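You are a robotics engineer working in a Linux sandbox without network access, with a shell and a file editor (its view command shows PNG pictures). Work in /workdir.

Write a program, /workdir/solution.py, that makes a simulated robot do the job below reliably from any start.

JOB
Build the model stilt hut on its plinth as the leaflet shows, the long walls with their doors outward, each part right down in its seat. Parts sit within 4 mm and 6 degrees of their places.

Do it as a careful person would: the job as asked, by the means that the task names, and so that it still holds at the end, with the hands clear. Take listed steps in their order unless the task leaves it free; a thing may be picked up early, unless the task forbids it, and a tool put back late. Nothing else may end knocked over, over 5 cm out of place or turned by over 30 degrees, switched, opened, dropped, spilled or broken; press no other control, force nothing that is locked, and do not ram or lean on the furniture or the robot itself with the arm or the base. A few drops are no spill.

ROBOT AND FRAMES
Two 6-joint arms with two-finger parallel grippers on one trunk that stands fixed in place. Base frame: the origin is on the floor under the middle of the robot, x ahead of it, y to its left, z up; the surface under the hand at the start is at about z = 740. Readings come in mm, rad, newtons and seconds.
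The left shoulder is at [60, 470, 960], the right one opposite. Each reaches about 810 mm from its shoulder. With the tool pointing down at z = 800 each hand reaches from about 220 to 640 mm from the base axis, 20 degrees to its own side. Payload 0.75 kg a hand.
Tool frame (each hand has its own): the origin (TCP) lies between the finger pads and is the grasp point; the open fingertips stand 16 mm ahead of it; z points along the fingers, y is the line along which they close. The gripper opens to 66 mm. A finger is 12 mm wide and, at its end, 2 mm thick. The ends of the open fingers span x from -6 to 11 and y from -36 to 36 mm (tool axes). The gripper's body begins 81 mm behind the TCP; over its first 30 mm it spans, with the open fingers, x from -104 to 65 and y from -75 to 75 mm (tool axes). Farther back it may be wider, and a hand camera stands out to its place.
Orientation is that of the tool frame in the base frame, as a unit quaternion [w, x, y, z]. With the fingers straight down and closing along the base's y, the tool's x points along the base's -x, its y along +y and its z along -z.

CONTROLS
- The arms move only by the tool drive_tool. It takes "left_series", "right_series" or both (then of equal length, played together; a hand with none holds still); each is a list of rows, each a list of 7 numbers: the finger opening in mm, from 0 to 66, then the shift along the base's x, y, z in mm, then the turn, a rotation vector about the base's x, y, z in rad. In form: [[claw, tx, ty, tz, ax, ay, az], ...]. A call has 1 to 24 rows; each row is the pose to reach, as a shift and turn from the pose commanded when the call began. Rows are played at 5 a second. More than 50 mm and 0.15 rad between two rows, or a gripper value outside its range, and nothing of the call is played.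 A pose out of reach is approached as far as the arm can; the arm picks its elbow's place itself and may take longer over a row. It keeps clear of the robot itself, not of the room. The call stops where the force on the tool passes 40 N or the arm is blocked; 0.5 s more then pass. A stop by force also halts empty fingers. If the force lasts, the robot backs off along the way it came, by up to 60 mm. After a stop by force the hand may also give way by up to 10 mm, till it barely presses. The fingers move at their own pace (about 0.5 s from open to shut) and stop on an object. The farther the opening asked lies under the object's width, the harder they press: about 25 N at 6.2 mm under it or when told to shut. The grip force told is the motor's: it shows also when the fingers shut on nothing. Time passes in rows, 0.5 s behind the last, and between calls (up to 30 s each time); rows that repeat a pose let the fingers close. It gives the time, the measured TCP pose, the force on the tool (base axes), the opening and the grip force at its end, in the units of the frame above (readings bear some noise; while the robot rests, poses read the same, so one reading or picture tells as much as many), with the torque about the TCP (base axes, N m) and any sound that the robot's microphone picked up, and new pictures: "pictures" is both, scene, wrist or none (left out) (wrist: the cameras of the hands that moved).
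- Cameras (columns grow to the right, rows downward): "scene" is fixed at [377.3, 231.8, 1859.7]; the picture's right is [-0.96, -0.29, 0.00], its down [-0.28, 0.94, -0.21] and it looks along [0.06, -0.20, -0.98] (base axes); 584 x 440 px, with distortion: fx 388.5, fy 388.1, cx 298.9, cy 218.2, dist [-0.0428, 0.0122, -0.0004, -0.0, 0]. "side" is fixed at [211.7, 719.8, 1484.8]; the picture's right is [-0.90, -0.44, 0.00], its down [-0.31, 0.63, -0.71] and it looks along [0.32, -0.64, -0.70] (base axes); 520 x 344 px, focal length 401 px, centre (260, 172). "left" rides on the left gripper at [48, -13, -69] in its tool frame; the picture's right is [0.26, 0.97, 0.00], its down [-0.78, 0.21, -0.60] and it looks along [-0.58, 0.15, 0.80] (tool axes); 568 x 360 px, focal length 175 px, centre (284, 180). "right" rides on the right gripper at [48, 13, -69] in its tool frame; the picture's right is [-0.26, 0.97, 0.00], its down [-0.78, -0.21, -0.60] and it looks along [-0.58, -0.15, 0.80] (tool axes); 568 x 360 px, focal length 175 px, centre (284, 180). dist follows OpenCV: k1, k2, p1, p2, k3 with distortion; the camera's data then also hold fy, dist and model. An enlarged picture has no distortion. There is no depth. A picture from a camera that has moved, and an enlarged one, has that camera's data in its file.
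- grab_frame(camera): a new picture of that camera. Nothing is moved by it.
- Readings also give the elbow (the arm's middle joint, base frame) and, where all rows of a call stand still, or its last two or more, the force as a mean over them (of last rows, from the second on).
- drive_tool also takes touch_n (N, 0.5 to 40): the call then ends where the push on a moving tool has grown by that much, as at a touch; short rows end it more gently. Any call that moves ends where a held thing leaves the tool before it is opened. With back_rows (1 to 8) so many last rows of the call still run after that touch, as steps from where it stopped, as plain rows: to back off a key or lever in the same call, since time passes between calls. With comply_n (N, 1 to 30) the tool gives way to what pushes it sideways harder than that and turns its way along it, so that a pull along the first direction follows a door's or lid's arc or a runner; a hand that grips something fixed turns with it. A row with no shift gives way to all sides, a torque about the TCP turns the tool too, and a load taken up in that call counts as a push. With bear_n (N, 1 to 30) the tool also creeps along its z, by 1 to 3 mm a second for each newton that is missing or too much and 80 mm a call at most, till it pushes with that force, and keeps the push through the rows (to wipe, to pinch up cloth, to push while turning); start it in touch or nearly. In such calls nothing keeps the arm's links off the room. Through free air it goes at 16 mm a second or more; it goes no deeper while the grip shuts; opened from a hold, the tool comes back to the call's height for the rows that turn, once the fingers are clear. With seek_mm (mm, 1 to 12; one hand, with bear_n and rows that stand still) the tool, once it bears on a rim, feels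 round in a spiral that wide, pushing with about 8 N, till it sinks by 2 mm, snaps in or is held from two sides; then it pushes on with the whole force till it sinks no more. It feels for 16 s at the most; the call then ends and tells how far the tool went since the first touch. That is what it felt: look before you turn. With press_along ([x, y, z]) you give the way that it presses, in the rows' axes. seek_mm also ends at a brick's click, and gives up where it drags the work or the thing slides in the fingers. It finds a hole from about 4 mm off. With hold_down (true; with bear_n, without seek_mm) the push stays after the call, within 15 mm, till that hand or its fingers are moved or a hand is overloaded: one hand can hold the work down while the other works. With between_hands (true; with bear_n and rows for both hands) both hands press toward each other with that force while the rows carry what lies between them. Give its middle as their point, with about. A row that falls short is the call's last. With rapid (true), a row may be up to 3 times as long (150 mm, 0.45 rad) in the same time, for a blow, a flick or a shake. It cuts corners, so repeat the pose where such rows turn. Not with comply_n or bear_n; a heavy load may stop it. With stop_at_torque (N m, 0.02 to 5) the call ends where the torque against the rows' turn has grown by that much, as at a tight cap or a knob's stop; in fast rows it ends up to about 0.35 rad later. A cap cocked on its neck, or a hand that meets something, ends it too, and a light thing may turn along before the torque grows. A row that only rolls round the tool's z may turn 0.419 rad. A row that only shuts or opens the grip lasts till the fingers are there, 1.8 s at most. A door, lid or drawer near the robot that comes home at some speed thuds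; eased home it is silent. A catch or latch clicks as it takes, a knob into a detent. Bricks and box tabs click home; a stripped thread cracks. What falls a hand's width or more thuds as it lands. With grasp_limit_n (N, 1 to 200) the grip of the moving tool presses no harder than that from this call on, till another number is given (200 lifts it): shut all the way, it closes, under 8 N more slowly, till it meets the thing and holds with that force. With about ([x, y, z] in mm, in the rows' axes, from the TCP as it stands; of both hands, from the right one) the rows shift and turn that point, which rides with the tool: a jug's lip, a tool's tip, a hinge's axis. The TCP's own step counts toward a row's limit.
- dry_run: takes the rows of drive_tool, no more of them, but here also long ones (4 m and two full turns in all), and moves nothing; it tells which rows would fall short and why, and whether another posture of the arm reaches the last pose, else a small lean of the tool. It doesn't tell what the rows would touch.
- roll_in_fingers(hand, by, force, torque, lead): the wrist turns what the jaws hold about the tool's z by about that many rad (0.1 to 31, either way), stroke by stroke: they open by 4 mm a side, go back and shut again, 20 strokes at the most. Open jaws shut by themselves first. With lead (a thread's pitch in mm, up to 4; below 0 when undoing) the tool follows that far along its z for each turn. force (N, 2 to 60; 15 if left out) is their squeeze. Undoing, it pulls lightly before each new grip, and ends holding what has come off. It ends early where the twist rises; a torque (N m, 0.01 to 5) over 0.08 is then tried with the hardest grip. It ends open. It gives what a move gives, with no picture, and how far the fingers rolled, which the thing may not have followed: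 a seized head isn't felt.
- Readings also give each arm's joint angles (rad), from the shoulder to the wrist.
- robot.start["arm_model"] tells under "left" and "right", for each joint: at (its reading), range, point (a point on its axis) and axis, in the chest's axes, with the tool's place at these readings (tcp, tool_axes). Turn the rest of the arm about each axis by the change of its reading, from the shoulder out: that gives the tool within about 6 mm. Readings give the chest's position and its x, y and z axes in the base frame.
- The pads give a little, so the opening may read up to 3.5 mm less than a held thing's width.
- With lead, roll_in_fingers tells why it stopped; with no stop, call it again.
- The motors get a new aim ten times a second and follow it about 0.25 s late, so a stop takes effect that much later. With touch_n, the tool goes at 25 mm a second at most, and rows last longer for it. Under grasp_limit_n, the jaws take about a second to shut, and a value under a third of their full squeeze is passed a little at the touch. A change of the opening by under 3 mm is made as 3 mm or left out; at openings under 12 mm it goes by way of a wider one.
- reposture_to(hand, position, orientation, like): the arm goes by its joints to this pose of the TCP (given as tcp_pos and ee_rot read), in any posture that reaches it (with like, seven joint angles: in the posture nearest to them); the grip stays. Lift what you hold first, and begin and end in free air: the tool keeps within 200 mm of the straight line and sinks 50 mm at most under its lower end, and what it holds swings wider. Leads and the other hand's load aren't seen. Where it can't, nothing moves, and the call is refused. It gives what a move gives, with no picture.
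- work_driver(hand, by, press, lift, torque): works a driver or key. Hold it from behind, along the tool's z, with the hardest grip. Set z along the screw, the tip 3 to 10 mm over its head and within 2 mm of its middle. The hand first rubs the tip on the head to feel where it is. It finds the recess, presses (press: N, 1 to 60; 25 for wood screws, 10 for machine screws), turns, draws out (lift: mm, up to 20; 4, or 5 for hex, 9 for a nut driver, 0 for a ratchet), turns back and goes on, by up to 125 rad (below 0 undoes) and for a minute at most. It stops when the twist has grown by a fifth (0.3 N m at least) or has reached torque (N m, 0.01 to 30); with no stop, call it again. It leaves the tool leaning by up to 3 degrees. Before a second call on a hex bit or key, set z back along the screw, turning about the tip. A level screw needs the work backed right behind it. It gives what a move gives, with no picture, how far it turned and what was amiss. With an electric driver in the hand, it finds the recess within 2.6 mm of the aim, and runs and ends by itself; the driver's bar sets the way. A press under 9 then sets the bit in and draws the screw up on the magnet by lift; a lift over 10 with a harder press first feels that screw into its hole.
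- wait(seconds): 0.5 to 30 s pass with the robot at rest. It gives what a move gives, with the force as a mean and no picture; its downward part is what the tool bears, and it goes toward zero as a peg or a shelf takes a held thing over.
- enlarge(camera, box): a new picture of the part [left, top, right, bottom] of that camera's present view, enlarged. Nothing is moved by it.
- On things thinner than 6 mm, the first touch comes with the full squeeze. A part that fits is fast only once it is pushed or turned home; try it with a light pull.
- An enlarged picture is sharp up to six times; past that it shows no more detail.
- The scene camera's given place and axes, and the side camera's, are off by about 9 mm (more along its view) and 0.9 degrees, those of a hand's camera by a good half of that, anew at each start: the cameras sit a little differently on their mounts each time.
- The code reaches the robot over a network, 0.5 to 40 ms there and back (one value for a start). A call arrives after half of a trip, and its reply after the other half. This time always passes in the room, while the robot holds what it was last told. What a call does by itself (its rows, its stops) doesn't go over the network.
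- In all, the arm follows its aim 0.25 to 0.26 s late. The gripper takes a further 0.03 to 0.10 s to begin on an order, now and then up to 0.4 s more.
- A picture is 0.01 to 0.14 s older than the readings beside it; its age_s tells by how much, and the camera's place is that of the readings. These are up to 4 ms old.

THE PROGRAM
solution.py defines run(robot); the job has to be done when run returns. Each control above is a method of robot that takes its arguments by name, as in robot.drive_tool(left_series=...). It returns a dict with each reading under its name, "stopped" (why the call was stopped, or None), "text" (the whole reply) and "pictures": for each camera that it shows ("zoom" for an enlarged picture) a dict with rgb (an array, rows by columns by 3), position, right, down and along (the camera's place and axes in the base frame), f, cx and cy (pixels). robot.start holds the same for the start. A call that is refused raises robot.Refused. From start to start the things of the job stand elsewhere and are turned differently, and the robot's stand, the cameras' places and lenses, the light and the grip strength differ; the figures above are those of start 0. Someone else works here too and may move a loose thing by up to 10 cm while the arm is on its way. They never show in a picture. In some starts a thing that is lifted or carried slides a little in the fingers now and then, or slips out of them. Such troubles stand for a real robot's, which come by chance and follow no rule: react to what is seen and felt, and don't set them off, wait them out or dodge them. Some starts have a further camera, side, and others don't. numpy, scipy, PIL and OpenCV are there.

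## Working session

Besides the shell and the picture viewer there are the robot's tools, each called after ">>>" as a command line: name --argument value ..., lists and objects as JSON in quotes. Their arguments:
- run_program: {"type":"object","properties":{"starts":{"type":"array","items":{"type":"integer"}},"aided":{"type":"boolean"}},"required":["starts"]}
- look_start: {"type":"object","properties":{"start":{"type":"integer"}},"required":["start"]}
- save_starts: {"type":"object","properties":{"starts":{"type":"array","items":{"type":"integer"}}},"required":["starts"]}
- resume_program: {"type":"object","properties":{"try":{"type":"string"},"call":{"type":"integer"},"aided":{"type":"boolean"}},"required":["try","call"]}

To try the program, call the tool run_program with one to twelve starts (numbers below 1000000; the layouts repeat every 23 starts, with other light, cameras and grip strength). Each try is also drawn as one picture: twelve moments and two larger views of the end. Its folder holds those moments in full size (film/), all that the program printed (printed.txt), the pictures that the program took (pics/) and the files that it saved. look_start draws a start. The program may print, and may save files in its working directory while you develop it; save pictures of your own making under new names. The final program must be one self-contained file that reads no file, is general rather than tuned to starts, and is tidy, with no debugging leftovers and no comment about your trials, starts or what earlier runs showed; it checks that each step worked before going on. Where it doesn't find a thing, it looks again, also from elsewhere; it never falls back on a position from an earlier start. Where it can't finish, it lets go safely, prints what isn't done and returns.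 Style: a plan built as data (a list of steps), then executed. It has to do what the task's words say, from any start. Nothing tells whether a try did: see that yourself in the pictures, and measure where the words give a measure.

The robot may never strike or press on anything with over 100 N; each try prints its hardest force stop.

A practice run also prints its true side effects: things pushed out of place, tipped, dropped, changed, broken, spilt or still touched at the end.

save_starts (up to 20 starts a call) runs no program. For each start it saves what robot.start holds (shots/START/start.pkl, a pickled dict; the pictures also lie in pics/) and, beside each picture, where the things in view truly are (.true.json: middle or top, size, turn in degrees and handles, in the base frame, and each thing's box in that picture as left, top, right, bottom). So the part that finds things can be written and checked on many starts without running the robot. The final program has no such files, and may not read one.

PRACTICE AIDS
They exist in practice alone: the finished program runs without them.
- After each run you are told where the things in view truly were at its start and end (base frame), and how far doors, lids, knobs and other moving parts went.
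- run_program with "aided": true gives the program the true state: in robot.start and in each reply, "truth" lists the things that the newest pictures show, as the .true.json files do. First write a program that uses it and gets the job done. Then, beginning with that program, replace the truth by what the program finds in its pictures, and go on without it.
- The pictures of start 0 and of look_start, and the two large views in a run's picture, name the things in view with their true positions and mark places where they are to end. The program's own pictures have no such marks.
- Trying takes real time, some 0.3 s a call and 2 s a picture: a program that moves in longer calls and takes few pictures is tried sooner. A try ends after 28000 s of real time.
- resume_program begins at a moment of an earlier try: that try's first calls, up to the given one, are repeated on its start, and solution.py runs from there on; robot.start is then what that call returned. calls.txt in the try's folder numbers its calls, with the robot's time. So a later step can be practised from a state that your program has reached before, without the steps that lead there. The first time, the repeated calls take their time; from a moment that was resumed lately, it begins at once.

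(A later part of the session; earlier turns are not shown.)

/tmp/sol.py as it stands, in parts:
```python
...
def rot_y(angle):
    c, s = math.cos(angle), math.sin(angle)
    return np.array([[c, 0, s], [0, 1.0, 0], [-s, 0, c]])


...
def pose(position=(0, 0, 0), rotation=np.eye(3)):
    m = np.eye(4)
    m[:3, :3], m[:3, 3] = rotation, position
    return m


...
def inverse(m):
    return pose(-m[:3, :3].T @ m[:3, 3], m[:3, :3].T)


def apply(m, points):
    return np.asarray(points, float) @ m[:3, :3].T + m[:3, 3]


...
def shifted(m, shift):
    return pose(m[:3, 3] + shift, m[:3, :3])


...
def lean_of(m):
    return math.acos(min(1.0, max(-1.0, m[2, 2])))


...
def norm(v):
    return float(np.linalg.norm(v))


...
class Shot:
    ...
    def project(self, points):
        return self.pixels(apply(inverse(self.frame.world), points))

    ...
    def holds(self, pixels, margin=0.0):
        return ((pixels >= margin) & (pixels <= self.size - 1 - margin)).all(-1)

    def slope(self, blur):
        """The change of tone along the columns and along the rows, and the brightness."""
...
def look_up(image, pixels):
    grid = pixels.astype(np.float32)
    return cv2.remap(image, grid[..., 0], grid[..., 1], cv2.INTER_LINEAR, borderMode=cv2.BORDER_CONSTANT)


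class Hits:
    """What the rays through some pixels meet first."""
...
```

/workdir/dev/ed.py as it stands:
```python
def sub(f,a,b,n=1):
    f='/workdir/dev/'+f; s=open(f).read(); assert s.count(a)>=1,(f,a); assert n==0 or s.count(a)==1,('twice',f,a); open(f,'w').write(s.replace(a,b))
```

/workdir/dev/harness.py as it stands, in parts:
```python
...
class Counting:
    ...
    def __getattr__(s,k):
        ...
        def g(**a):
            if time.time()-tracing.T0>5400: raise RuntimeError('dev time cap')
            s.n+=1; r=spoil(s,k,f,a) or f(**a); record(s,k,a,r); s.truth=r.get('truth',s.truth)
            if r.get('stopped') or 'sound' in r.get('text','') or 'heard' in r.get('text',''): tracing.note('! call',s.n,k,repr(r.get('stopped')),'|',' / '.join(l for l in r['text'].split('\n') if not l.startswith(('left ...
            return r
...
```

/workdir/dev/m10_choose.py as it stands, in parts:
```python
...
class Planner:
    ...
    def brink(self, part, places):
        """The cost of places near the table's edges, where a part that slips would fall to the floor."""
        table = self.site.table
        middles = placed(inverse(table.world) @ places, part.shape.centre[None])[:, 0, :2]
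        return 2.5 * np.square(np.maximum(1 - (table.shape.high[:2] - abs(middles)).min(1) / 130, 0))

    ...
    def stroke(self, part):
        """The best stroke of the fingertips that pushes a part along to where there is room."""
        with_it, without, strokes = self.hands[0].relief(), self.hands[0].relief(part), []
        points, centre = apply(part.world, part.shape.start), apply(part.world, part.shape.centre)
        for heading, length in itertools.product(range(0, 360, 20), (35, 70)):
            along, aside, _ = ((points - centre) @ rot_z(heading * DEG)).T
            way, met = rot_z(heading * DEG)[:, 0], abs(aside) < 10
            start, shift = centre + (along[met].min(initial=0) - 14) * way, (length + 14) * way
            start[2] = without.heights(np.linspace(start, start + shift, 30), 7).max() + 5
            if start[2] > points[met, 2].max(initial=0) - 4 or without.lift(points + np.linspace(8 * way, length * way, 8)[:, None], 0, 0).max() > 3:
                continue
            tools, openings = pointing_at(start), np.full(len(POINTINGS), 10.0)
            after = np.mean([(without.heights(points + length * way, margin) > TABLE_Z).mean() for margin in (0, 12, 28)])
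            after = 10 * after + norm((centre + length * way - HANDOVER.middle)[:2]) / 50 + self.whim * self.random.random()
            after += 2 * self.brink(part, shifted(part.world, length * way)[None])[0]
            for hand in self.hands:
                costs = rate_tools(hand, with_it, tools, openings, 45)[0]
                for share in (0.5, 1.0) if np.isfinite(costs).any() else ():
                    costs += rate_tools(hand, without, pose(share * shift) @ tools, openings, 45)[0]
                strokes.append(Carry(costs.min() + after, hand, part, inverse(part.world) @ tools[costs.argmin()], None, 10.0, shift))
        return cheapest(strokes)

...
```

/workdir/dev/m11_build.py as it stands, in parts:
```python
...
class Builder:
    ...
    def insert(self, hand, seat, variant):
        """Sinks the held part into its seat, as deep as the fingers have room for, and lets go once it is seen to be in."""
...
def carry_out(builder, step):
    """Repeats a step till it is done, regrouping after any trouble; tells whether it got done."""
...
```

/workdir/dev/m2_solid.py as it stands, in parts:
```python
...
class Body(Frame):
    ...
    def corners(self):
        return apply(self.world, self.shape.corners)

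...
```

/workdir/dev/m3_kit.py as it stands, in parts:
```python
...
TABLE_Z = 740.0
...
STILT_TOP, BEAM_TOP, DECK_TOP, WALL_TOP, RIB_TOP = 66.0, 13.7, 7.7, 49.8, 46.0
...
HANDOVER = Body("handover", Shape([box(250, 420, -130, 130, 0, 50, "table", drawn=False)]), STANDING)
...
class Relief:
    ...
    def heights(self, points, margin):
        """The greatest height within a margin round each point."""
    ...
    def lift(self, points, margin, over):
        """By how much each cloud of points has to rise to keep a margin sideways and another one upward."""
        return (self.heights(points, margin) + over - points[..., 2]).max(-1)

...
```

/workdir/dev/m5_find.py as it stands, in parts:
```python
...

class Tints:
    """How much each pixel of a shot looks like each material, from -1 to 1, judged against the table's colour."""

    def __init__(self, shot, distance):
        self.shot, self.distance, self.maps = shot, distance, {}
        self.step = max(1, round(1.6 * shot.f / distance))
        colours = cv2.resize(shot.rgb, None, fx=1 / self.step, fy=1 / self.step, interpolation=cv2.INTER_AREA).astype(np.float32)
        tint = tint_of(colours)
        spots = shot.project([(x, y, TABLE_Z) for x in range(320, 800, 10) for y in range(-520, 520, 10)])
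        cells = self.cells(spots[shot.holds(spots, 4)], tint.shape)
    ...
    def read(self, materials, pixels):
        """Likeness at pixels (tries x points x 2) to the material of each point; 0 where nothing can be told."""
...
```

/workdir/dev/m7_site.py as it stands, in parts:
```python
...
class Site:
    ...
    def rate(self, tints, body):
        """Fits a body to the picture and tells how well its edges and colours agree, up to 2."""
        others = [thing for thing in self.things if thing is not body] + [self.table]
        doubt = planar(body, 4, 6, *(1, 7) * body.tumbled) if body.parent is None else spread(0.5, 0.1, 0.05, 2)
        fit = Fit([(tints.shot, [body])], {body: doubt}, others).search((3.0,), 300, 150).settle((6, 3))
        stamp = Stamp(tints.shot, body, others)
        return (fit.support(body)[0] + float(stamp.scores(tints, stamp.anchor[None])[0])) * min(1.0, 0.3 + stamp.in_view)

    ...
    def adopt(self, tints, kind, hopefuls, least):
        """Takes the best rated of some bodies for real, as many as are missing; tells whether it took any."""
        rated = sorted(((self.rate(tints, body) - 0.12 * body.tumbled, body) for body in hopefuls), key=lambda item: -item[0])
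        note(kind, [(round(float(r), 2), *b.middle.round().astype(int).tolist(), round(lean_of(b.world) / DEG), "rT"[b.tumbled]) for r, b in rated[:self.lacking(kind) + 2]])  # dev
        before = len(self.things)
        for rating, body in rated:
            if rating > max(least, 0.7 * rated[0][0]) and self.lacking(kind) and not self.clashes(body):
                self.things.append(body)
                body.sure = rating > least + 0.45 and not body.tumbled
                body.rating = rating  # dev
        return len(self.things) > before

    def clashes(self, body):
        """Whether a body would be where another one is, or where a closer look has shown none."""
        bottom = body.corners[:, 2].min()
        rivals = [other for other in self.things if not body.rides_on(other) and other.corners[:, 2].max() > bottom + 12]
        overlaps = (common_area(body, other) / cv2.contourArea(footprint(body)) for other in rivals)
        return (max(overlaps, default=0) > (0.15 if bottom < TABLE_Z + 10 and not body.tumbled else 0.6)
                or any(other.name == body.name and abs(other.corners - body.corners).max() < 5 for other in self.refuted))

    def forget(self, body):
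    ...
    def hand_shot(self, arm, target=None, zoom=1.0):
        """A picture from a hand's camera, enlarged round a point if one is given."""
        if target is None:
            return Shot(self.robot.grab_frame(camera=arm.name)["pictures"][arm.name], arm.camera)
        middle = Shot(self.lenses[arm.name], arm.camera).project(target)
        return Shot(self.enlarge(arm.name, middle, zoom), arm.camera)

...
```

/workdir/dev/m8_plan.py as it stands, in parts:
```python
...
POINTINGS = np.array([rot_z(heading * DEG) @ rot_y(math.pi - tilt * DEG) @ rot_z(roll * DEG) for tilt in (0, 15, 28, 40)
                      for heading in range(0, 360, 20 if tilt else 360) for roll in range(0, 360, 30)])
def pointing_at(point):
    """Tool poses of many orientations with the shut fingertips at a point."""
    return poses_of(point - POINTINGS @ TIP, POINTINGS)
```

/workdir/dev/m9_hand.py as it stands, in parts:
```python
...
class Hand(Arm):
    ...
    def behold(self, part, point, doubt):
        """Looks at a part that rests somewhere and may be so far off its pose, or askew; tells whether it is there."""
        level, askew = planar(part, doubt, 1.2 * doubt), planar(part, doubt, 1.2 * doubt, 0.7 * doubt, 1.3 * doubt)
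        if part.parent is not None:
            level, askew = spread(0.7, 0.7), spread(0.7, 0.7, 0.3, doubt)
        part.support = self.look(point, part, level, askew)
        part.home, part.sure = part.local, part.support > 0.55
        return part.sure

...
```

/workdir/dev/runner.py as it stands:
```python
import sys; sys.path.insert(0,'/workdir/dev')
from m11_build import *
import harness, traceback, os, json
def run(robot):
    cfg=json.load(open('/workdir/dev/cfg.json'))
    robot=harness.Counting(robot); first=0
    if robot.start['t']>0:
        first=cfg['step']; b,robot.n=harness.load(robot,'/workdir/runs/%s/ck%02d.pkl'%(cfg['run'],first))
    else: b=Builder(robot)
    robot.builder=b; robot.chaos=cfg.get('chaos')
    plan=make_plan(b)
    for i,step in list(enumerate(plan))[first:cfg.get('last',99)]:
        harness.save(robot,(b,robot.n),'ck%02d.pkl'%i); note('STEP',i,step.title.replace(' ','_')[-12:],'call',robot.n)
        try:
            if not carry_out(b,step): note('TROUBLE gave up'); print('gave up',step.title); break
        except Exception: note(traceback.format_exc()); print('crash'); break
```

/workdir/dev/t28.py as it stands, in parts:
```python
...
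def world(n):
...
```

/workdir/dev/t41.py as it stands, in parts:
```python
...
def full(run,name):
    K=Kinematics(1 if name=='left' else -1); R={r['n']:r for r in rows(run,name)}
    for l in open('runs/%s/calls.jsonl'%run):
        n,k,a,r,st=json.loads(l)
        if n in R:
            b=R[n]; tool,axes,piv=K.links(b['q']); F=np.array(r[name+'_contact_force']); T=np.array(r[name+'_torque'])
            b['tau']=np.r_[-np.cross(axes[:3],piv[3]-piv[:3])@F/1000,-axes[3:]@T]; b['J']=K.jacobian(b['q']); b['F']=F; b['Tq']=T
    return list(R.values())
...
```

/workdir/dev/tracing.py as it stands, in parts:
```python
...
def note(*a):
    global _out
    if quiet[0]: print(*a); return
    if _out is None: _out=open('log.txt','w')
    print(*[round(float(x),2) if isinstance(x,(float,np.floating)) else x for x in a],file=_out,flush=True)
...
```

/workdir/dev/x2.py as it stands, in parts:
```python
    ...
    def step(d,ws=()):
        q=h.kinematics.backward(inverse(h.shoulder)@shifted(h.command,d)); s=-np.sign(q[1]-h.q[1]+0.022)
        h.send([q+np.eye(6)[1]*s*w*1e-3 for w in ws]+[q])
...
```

View /workdir/v/a.jpg

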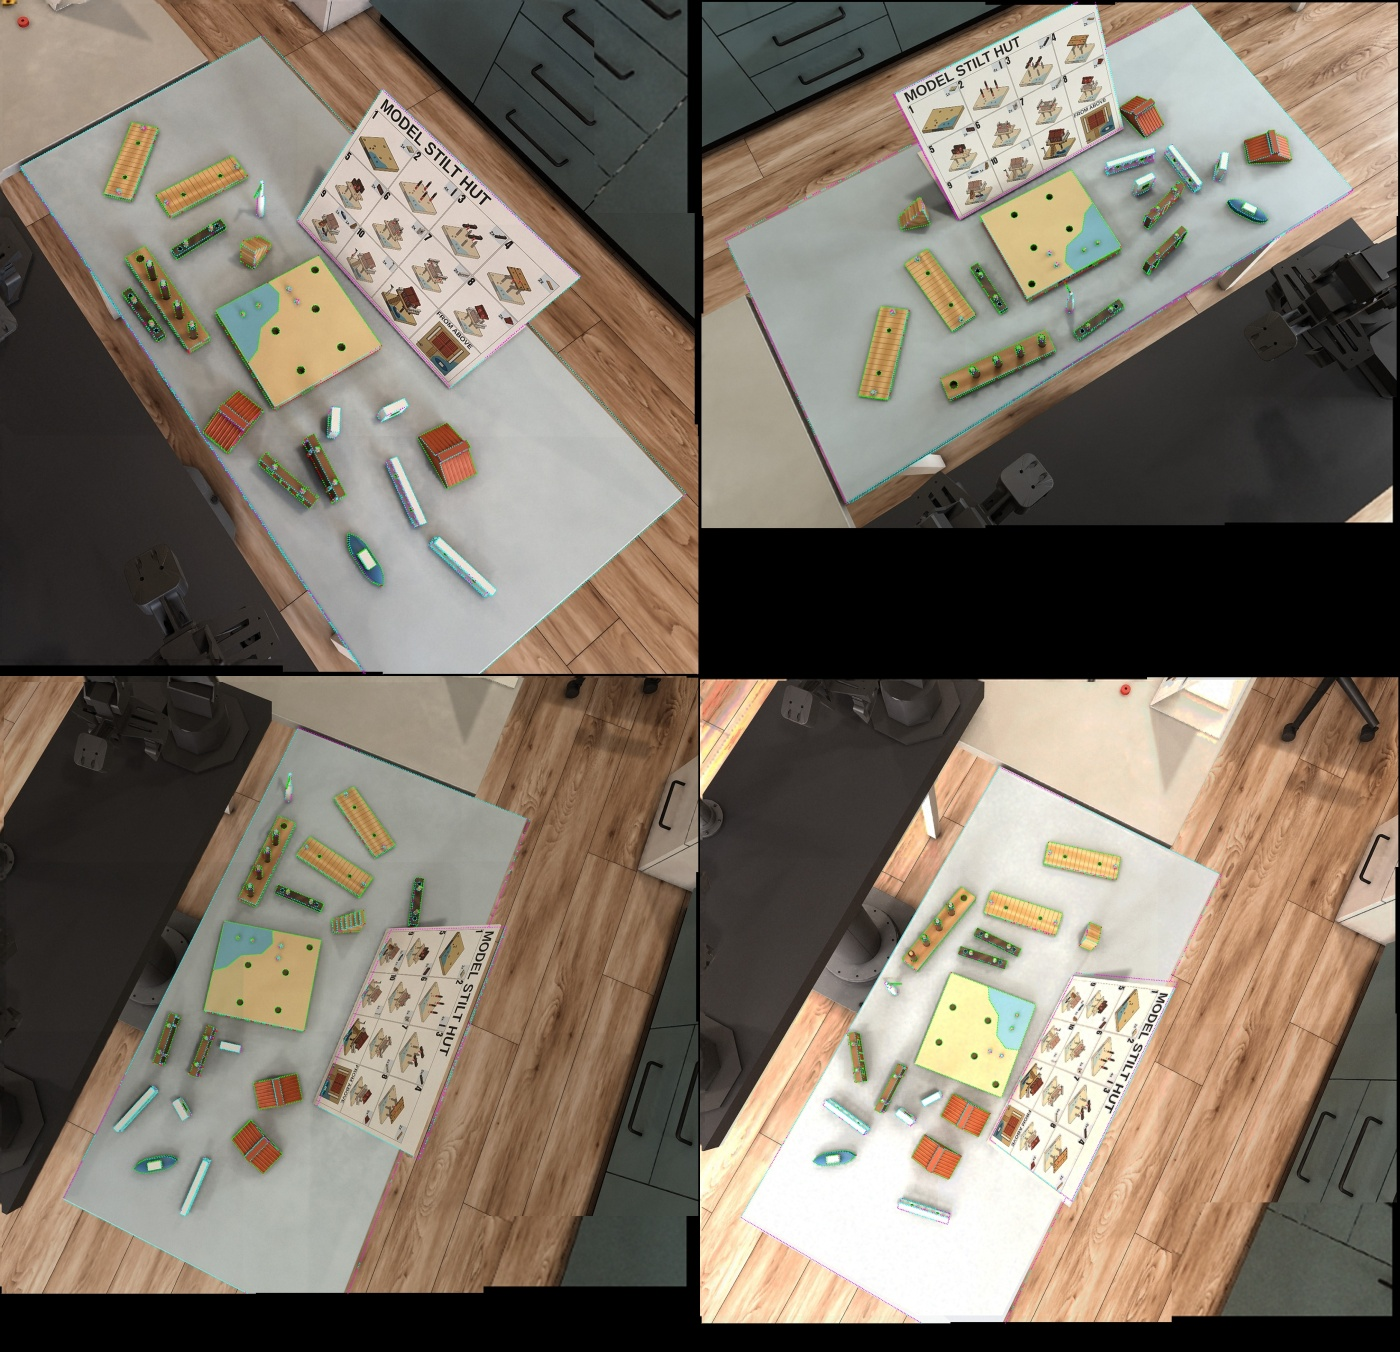

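```bash
cd /workdir && cat dev/ed.py && cat > /tmp/e.py <<'E'
import sys; sys.path.insert(0,'/workdir/dev')
from ed import sub
sub('m5_find.py','''class Tints:
''','''def wrong_way_up(shot, deck, others):
    """Whether a shot shows plank joints on what is taken for a deck board's underside, or none on what is taken for its top."""
    top = apply(inverse(deck.world), shot.frame.world[:3, 3])[2] > 0
    pixels = shot.project(apply(deck.world, [(x, y, DECK_TOP * top) for y in (-20, -12, 12, 20) for x in np.arange(-72, 72, 0.5)]))
    in_view = shot.holds(pixels, 2) & (Hits(shot, [deck] + [other for other in others if other is not deck], pixels).body == 0)
    dips = cv2.morphologyEx(np.log(look_up(shot.slope(0.9)[2], pixels[None]) + 1), cv2.MORPH_BLACKHAT, np.ones((1, 9)))
    deepest = dips.reshape(-1, 24).max(1)[in_view.reshape(-1, 24).all(1)]
    from tracing import note; note("  planks", top, len(deepest), np.percentile(deepest, [25, 50, 75]).round(3).tolist() if len(deepest) else None)  # dev
    return len(deepest) > 8 and (np.median(deepest) < 0.03 if top else np.median(deepest) > 0.06)


class Tints:
''')
sub('m9_hand.py','''        part.home, part.sure = part.local, part.support > 0.55
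''','''        if part.name == "deck" and part.support > 0.55:
            if wrong_way_up(self.site.hand_shot(self, part.middle, 2.2), part, self.site.things + self.fingers):
                part.local = part.local @ pose((0, 0, DECK_TOP), rot_y(math.pi))
                note("  OVERTURNED")  # dev
        part.home, part.sure = part.local, part.support > 0.55
''')
sub('m7_site.py','''        rated = sorted(((self.rate(tints, body) - 0.12 * body.tumbled, body) for body in hopefuls), key=lambda item: -item[0])
''','''        unlikely = lambda body: 0.12 * body.tumbled + 0.08 * lean_of(body.world) / math.pi
        rated = sorted(((self.rate(tints, body) - unlikely(body), body) for body in hopefuls), key=lambda item: -item[0])
''')
sub('m7_site.py','''body.sure = rating > least + 0.45 and not body.tumbled
''','''body.sure = rating > least + 0.45 and not body.tumbled and lean_of(body.world) < 150 * DEG
''')
sub('m7_site.py','''        """Whether a body would be where another one is, or where a closer look has shown none."""
        bottom = body.corners[:, 2].min()
''','''        """Whether a body would be where another one is, at the table's far edges, or where a closer look has shown none."""
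        bottom, (x, y, _) = body.corners[:, 2].min(), apply(inverse(self.table.world), body.middle)
''')
sub('m7_site.py','''else 0.6)
                or any(''','''else 0.6)
                or x > self.table.shape.high[0] - 45 or abs(y) > self.table.shape.high[1] - 10
                or any(''')
sub('m10_choose.py','''        """The best stroke of the fingertips that pushes a part along to where there is room."""
''','''        """The best stroke of the fingertips that pushes a part along to where it is easier to take."""
''')
sub('m10_choose.py','''        for heading, length in itertools.product(range(0, 360, 20), (35, 70)):
''','''
        def plight(shift):
            crowded = np.mean([(without.heights(points + shift, margin) > TABLE_Z).mean() for margin in (0, 12, 28)])
            return 10 * crowded + norm((centre + shift - HANDOVER.middle)[:2]) / 50 + 2 * self.brink(part, shifted(part.world, shift)[None])[0]

        for heading, length in itertools.product(range(0, 360, 20), (35, 70)):
''')
sub('m10_choose.py','''            if start[2] > points[met, 2].max(initial=0) - 4 or without.lift(points + np.linspace(8 * way, length * way, 8)[:, None], 0, 0).max() > 3:
                continue
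            tools, openings = pointing_at(start), np.full(len(POINTINGS), 10.0)
            after = np.mean([(without.heights(points + length * way, margin) > TABLE_Z).mean() for margin in (0, 12, 28)])
            after = 10 * after + norm((centre + length * way - HANDOVER.middle)[:2]) / 50 + self.whim * self.random.random()
            after += 2 * self.brink(part, shifted(part.world, length * way)[None])[0]
''','''            blocked = without.lift(points + np.linspace(8 * way, length * way, 8)[:, None], 0, 0).max() > 3
            if blocked or start[2] > points[met, 2].max(initial=0) - 4 or plight(length * way) > plight(0 * way):
                continue
            tools, openings = pointing_at(start), np.full(len(POINTINGS), 10.0)
            after = plight(length * way) + self.whim * self.random.random()
''')
E
python3 /tmp/e.py && python3 - <<'E'
s=open('/workdir/dev/runner.py').read()
s=s.replace("print('gave up',step.title); break","print('gave up',step.title); carry_out(b,plan[-1]); break")
open('/workdir/dev/runner.py','w').write(s)
E
cp dev/runner.py solution.py; echo '{"run":"051_start108","step":12,"last":14,"chaos":{"p":0,"deck":0.5,"seed":3}}' > dev/cfg.json; python3 -c "
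import sys; sys.path.insert(0,'dev'); import m11_build"
```

```text
def sub(f,a,b,n=1):
    f='/workdir/dev/'+f; s=open(f).read(); assert s.count(a)>=1,(f,a); assert n==0 or s.count(a)==1,('twice',f,a); open(f,'w').write(s.replace(a,b))
```

>>> resume_program --try "051_start108" --call 719

```text
start 108: the program ran to its end; ended at 1006 s after 224 calls; force stops 0; side effects: none; picture: runs/053_start108/film.png
truly, at the start (base frame, mm): hut plinth middle [419.0, 25.0, 755.0], turned -167.0 degrees; dark stilt middle [315.0, 321.0, 782.0], turned -90.0 degrees; dark stilt middle [315.0, 275.0, 782.0], turned -90.0 degrees; dark stilt middle [315.0, 229.0, 782.0], turned -90.0 degrees; dark stilt middle [315.0, 183.0, 782.0], turned -90.0 degrees; dark beam middle [419.0, 223.0, 754.0], turned 90.0 degrees; deck board middle [461.0, 328.0, 747.0], turned -11.0 degrees; long wall middle [292.0, -187.0, 768.0], turned -82.0 degrees; white end wall middle [422.0, -146.0, 764.0], turned -78.0 degrees; roof half middle [551.0, -188.0, 762.0], turned 126.0 degrees; white railing middle [475.0, -428.0, 756.0], turned -179.0 degrees; dark beam middle [665.0, 325.0, 754.0], turned -166.0 degrees; deck board middle [481.0, 461.0, 747.0], turned -34.0 degrees; long wall middle [370.0, -179.0, 768.0], turned 95.0 degrees; white end wall middle [383.0, -303.0, 764.0], turned -124.0 degrees; roof half middle [557.0, -308.0, 762.0], turned 69.0 degrees
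truly, at the end (base frame, mm): hut plinth middle [419.0, 25.0, 755.0], turned -167.0 degrees; dark stilt middle [399.0, -51.0, 785.0], turned 26.0 degrees; dark stilt middle [380.0, 31.0, 785.0], turned -71.0 degrees; dark stilt middle [462.0, 50.0, 784.0], turned 163.0 degrees; dark stilt middle [481.0, -32.0, 784.0], turned 177.0 degrees; dark beam middle [471.0, 8.0, 826.0], turned -167.0 degrees; deck board middle [597.0, 297.0, 747.0], turned -166.0 degrees; long wall middle [278.0, -235.0, 768.0], turned -78.0 degrees; white end wall middle [422.0, -146.0, 764.0], turned -78.0 degrees; roof half middle [551.0, -188.0, 762.0], turned 126.0 degrees; white railing middle [475.0, -428.0, 756.0], turned -179.0 degrees; dark beam middle [390.0, -11.0, 827.0], turned -167.0 degrees; deck board middle [564.0, 253.0, 748.0], turned -166.0 degrees; long wall middle [468.0, -336.0, 768.0], turned 160.0 degrees; white end wall middle [383.0, -303.0, 764.0], turned -124.0 degrees; roof half middle [557.0, -308.0, 762.0], turned 69.0 degrees
seat part 7 (deck): the deck has slipped out of the fingers
seat part 7 (deck): the deck has slipped out of the fingers
seat part 7 (deck): the deck has slipped out of the fingers
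seat part 7 (deck): no part can be brought to the place of the back deck board
seat part 7 (deck): no part can be brought to the place of the back deck board
seat part 7 (deck): no part can be brought to the place of the back deck board
seat part 7 (deck): no part can be brought to the place of the back deck board
seat part 7 (deck): no part can be brought to the place of the back deck board
seat part 7 (deck): no part can be brought to the place of the back deck board
gave up seat part 7 (deck)
```

```bash
cd /workdir && grep -v "hover\|lower\|each\|alone\|in hand" runs/053_start108/log.txt | cut -c1-170 | sed -E 's/ bias.*//' | head -90; cat dev/end.py | head -5
```

```text
STEP 12 art_7_(deck) call 719
== back deck board left cost 2.87 tilt 32.0 at [-16.54   0.    16.17]   t 781.4
  #1 look t454
  look deck [  0.98 400.76] vote 0.97 all [  0.96 177.2 ]
  planks True 38 [0.161, 0.186, 0.211]
  #2 look t457
  look deck [  0.98 425.  ] vote 0.97 all [  0.94 180.56]
  planks True 31 [0.182, 0.221, 0.245]
  gripped 54.9 56.3 [-0.56  0.83  1.16 -0.    0.01 -0.  ]
! call 741 drive_tool 'CHAOS deck' | left joints allow a turn about the tool's z of: [3.142, -2.793]
TROUBLE the deck has slipped out of the fingers
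  plinth 1.82 [ 0.12 -1.24 -0.    0.   -0.   -0.09]
deck [(1.9, 608, 301, 748, 0, 'r'), (1.73, 607, 299, 748, 164, 'r'), (1.64, 606, 289, 780, 8, 'T')]
  #3 review t488
== back deck board left cost 3.1 tilt 40.0 at [ 6.67  0.   15.16]   t 814.3
  #4 look t498
  look deck [  0.97 391.8 ] vote 0.96 all [  0.91 128.96]
  planks True 41 [0.159, 0.177, 0.199]
  #5 look t501
  look deck [  0.98 434.84] vote 0.97 all [ 0.96 98.72]
  planks True 34 [0.173, 0.2, 0.224]
  gripped 54.9 56.3 [-0.28 -0.59  0.4  -0.01  0.01 -0.  ]
! call 777 drive_tool 'CHAOS deck' | left joints allow a turn about the tool's z of: [4.363, -1.745]
TROUBLE the deck has slipped out of the fingers
  plinth 1.82 [ 0.12 -1.23 -0.    0.   -0.   -0.08]
deck [(1.76, 500, 468, 748, 0, 'r'), (1.67, 500, 463, 749, 178, 'T'), (1.66, 500, 467, 749, 0, 'T')]
  #6 review t527
== back deck board left cost 3.18 tilt 40.0 at [17.27  0.   15.16]   t 854.5
  #7 look t538
  look deck [  0.98 410.96] vote 0.97 all [  0.95 115.72]
  planks True 36 [0.17, 0.191, 0.208]
  #8 look t540
  look deck [  0.98 427.2 ] vote 0.98 all [ 0.94 88.32]
  planks True 34 [0.18, 0.198, 0.214]
  gripped 54.9 56.3 [ 0.71 -0.65  0.48  0.04  0.01 -0.  ]
! call 816 drive_tool 'CHAOS deck' | left joints allow a turn about the tool's z of: [3.142, -2.967]
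TROUBLE the deck has slipped out of the fingers
  plinth 1.81 [ 0.12 -1.23 -0.    0.   -0.   -0.09]
  gone stairs [551.5  212.66 740.01] -0.43
deck [(1.42, 575, 258, 748, 164, 'r'), (1.38, 575, 258, 748, 0, 'r'), (1.27, 575, 256, 753, 166, 'T')]
stairs [(1.65, 570, 167, 755, 90, 'r'), (1.53, 570, 166, 756, 91, 'T'), (1.28, 562, 171, 759, 118, 'T')]
  #9 review t581
== examine deck [574.99 254.75 760.47]
  #10 look t593
  look deck [  0.95 306.68] vote 0.96 all [  0.87 673.72]
  planks False 48 [0.004, 0.006, 0.009]
== RELAY stairs left cost 12.24 tilt 102.0 at [-23.18   8.66  29.22]  FROM 89 TO 89 t 919.8
  #11 look t604
  look stairs [  0.86 353.6 ] vote 0.94 all [  0.79 307.16]
  #12 look t607
  look stairs [  0.88 360.36] vote 0.95 all [  0.84 267.28]
  gripped 42.0 43.08 [-0.02 -0.12  0.19 -0.    0.01  0.  ]
  #13 look t620
  look stairs [  0.77 379.96] vote 0.96 all [  0.91 458.4 ]
  #14 look t624
  look stairs [  0.77 379.32] vote 0.95 all [  0.92 382.44]
  rests -0.47
  #15 look t631
  look stairs [  0.92 374.52] vote 0.94 all [  0.91 401.28]
TROUBLE no part can be brought to the place of the back deck board
  plinth 1.81 [ 0.65 -0.15 -0.   -0.   -0.    0.19]
  #16 review t651
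TROUBLE no part can be brought to the place of the back deck board
  plinth 1.81 [ 0.66 -0.15 -0.   -0.   -0.    0.2 ]
  #17 review t665
TROUBLE no part can be brought to the place of the back deck board
  plinth 1.81 [ 0.65 -0.15 -0.   -0.   -0.    0.19]
  #18 review t681
TROUBLE no part can be brought to the place of the back deck board
  plinth 1.82 [ 0.64 -0.15 -0.   -0.   -0.    0.2 ]
  #19 review t695
TROUBLE no part can be brought to the place of the back deck board
  plinth 1.81 [ 0.65 -0.14 -0.   -0.   -0.    0.2 ]
  #20 review t710
TROUBLE no part can be brought to the place of the back deck board
TROUBLE gave up
"end.py out runs... : the last scene panorama of each run, cropped round a point (run:x,y)"
import sys; sys.path.insert(0,'/workdir/dev')
from t54 import *
ims=[]
for a in sys.argv[2:]:
```

```bash
cd /workdir && sed -i 's/tracing.T0>5400/tracing.T0>9000/' dev/harness.py && python3 - <<'E'
import sys; sys.path.insert(0,'/workdir/dev')
from ed import sub
sub('m5_find.py','''(np.median(deepest) < 0.03 if top else np.median(deepest) > 0.06)''','''(np.median(deepest) > 0.045) != top''')
E
echo '{}' > dev/cfg.json; mkdir -p bak/r054 && cp dev/*.py bak/r054/
```

```text
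(no output)
```

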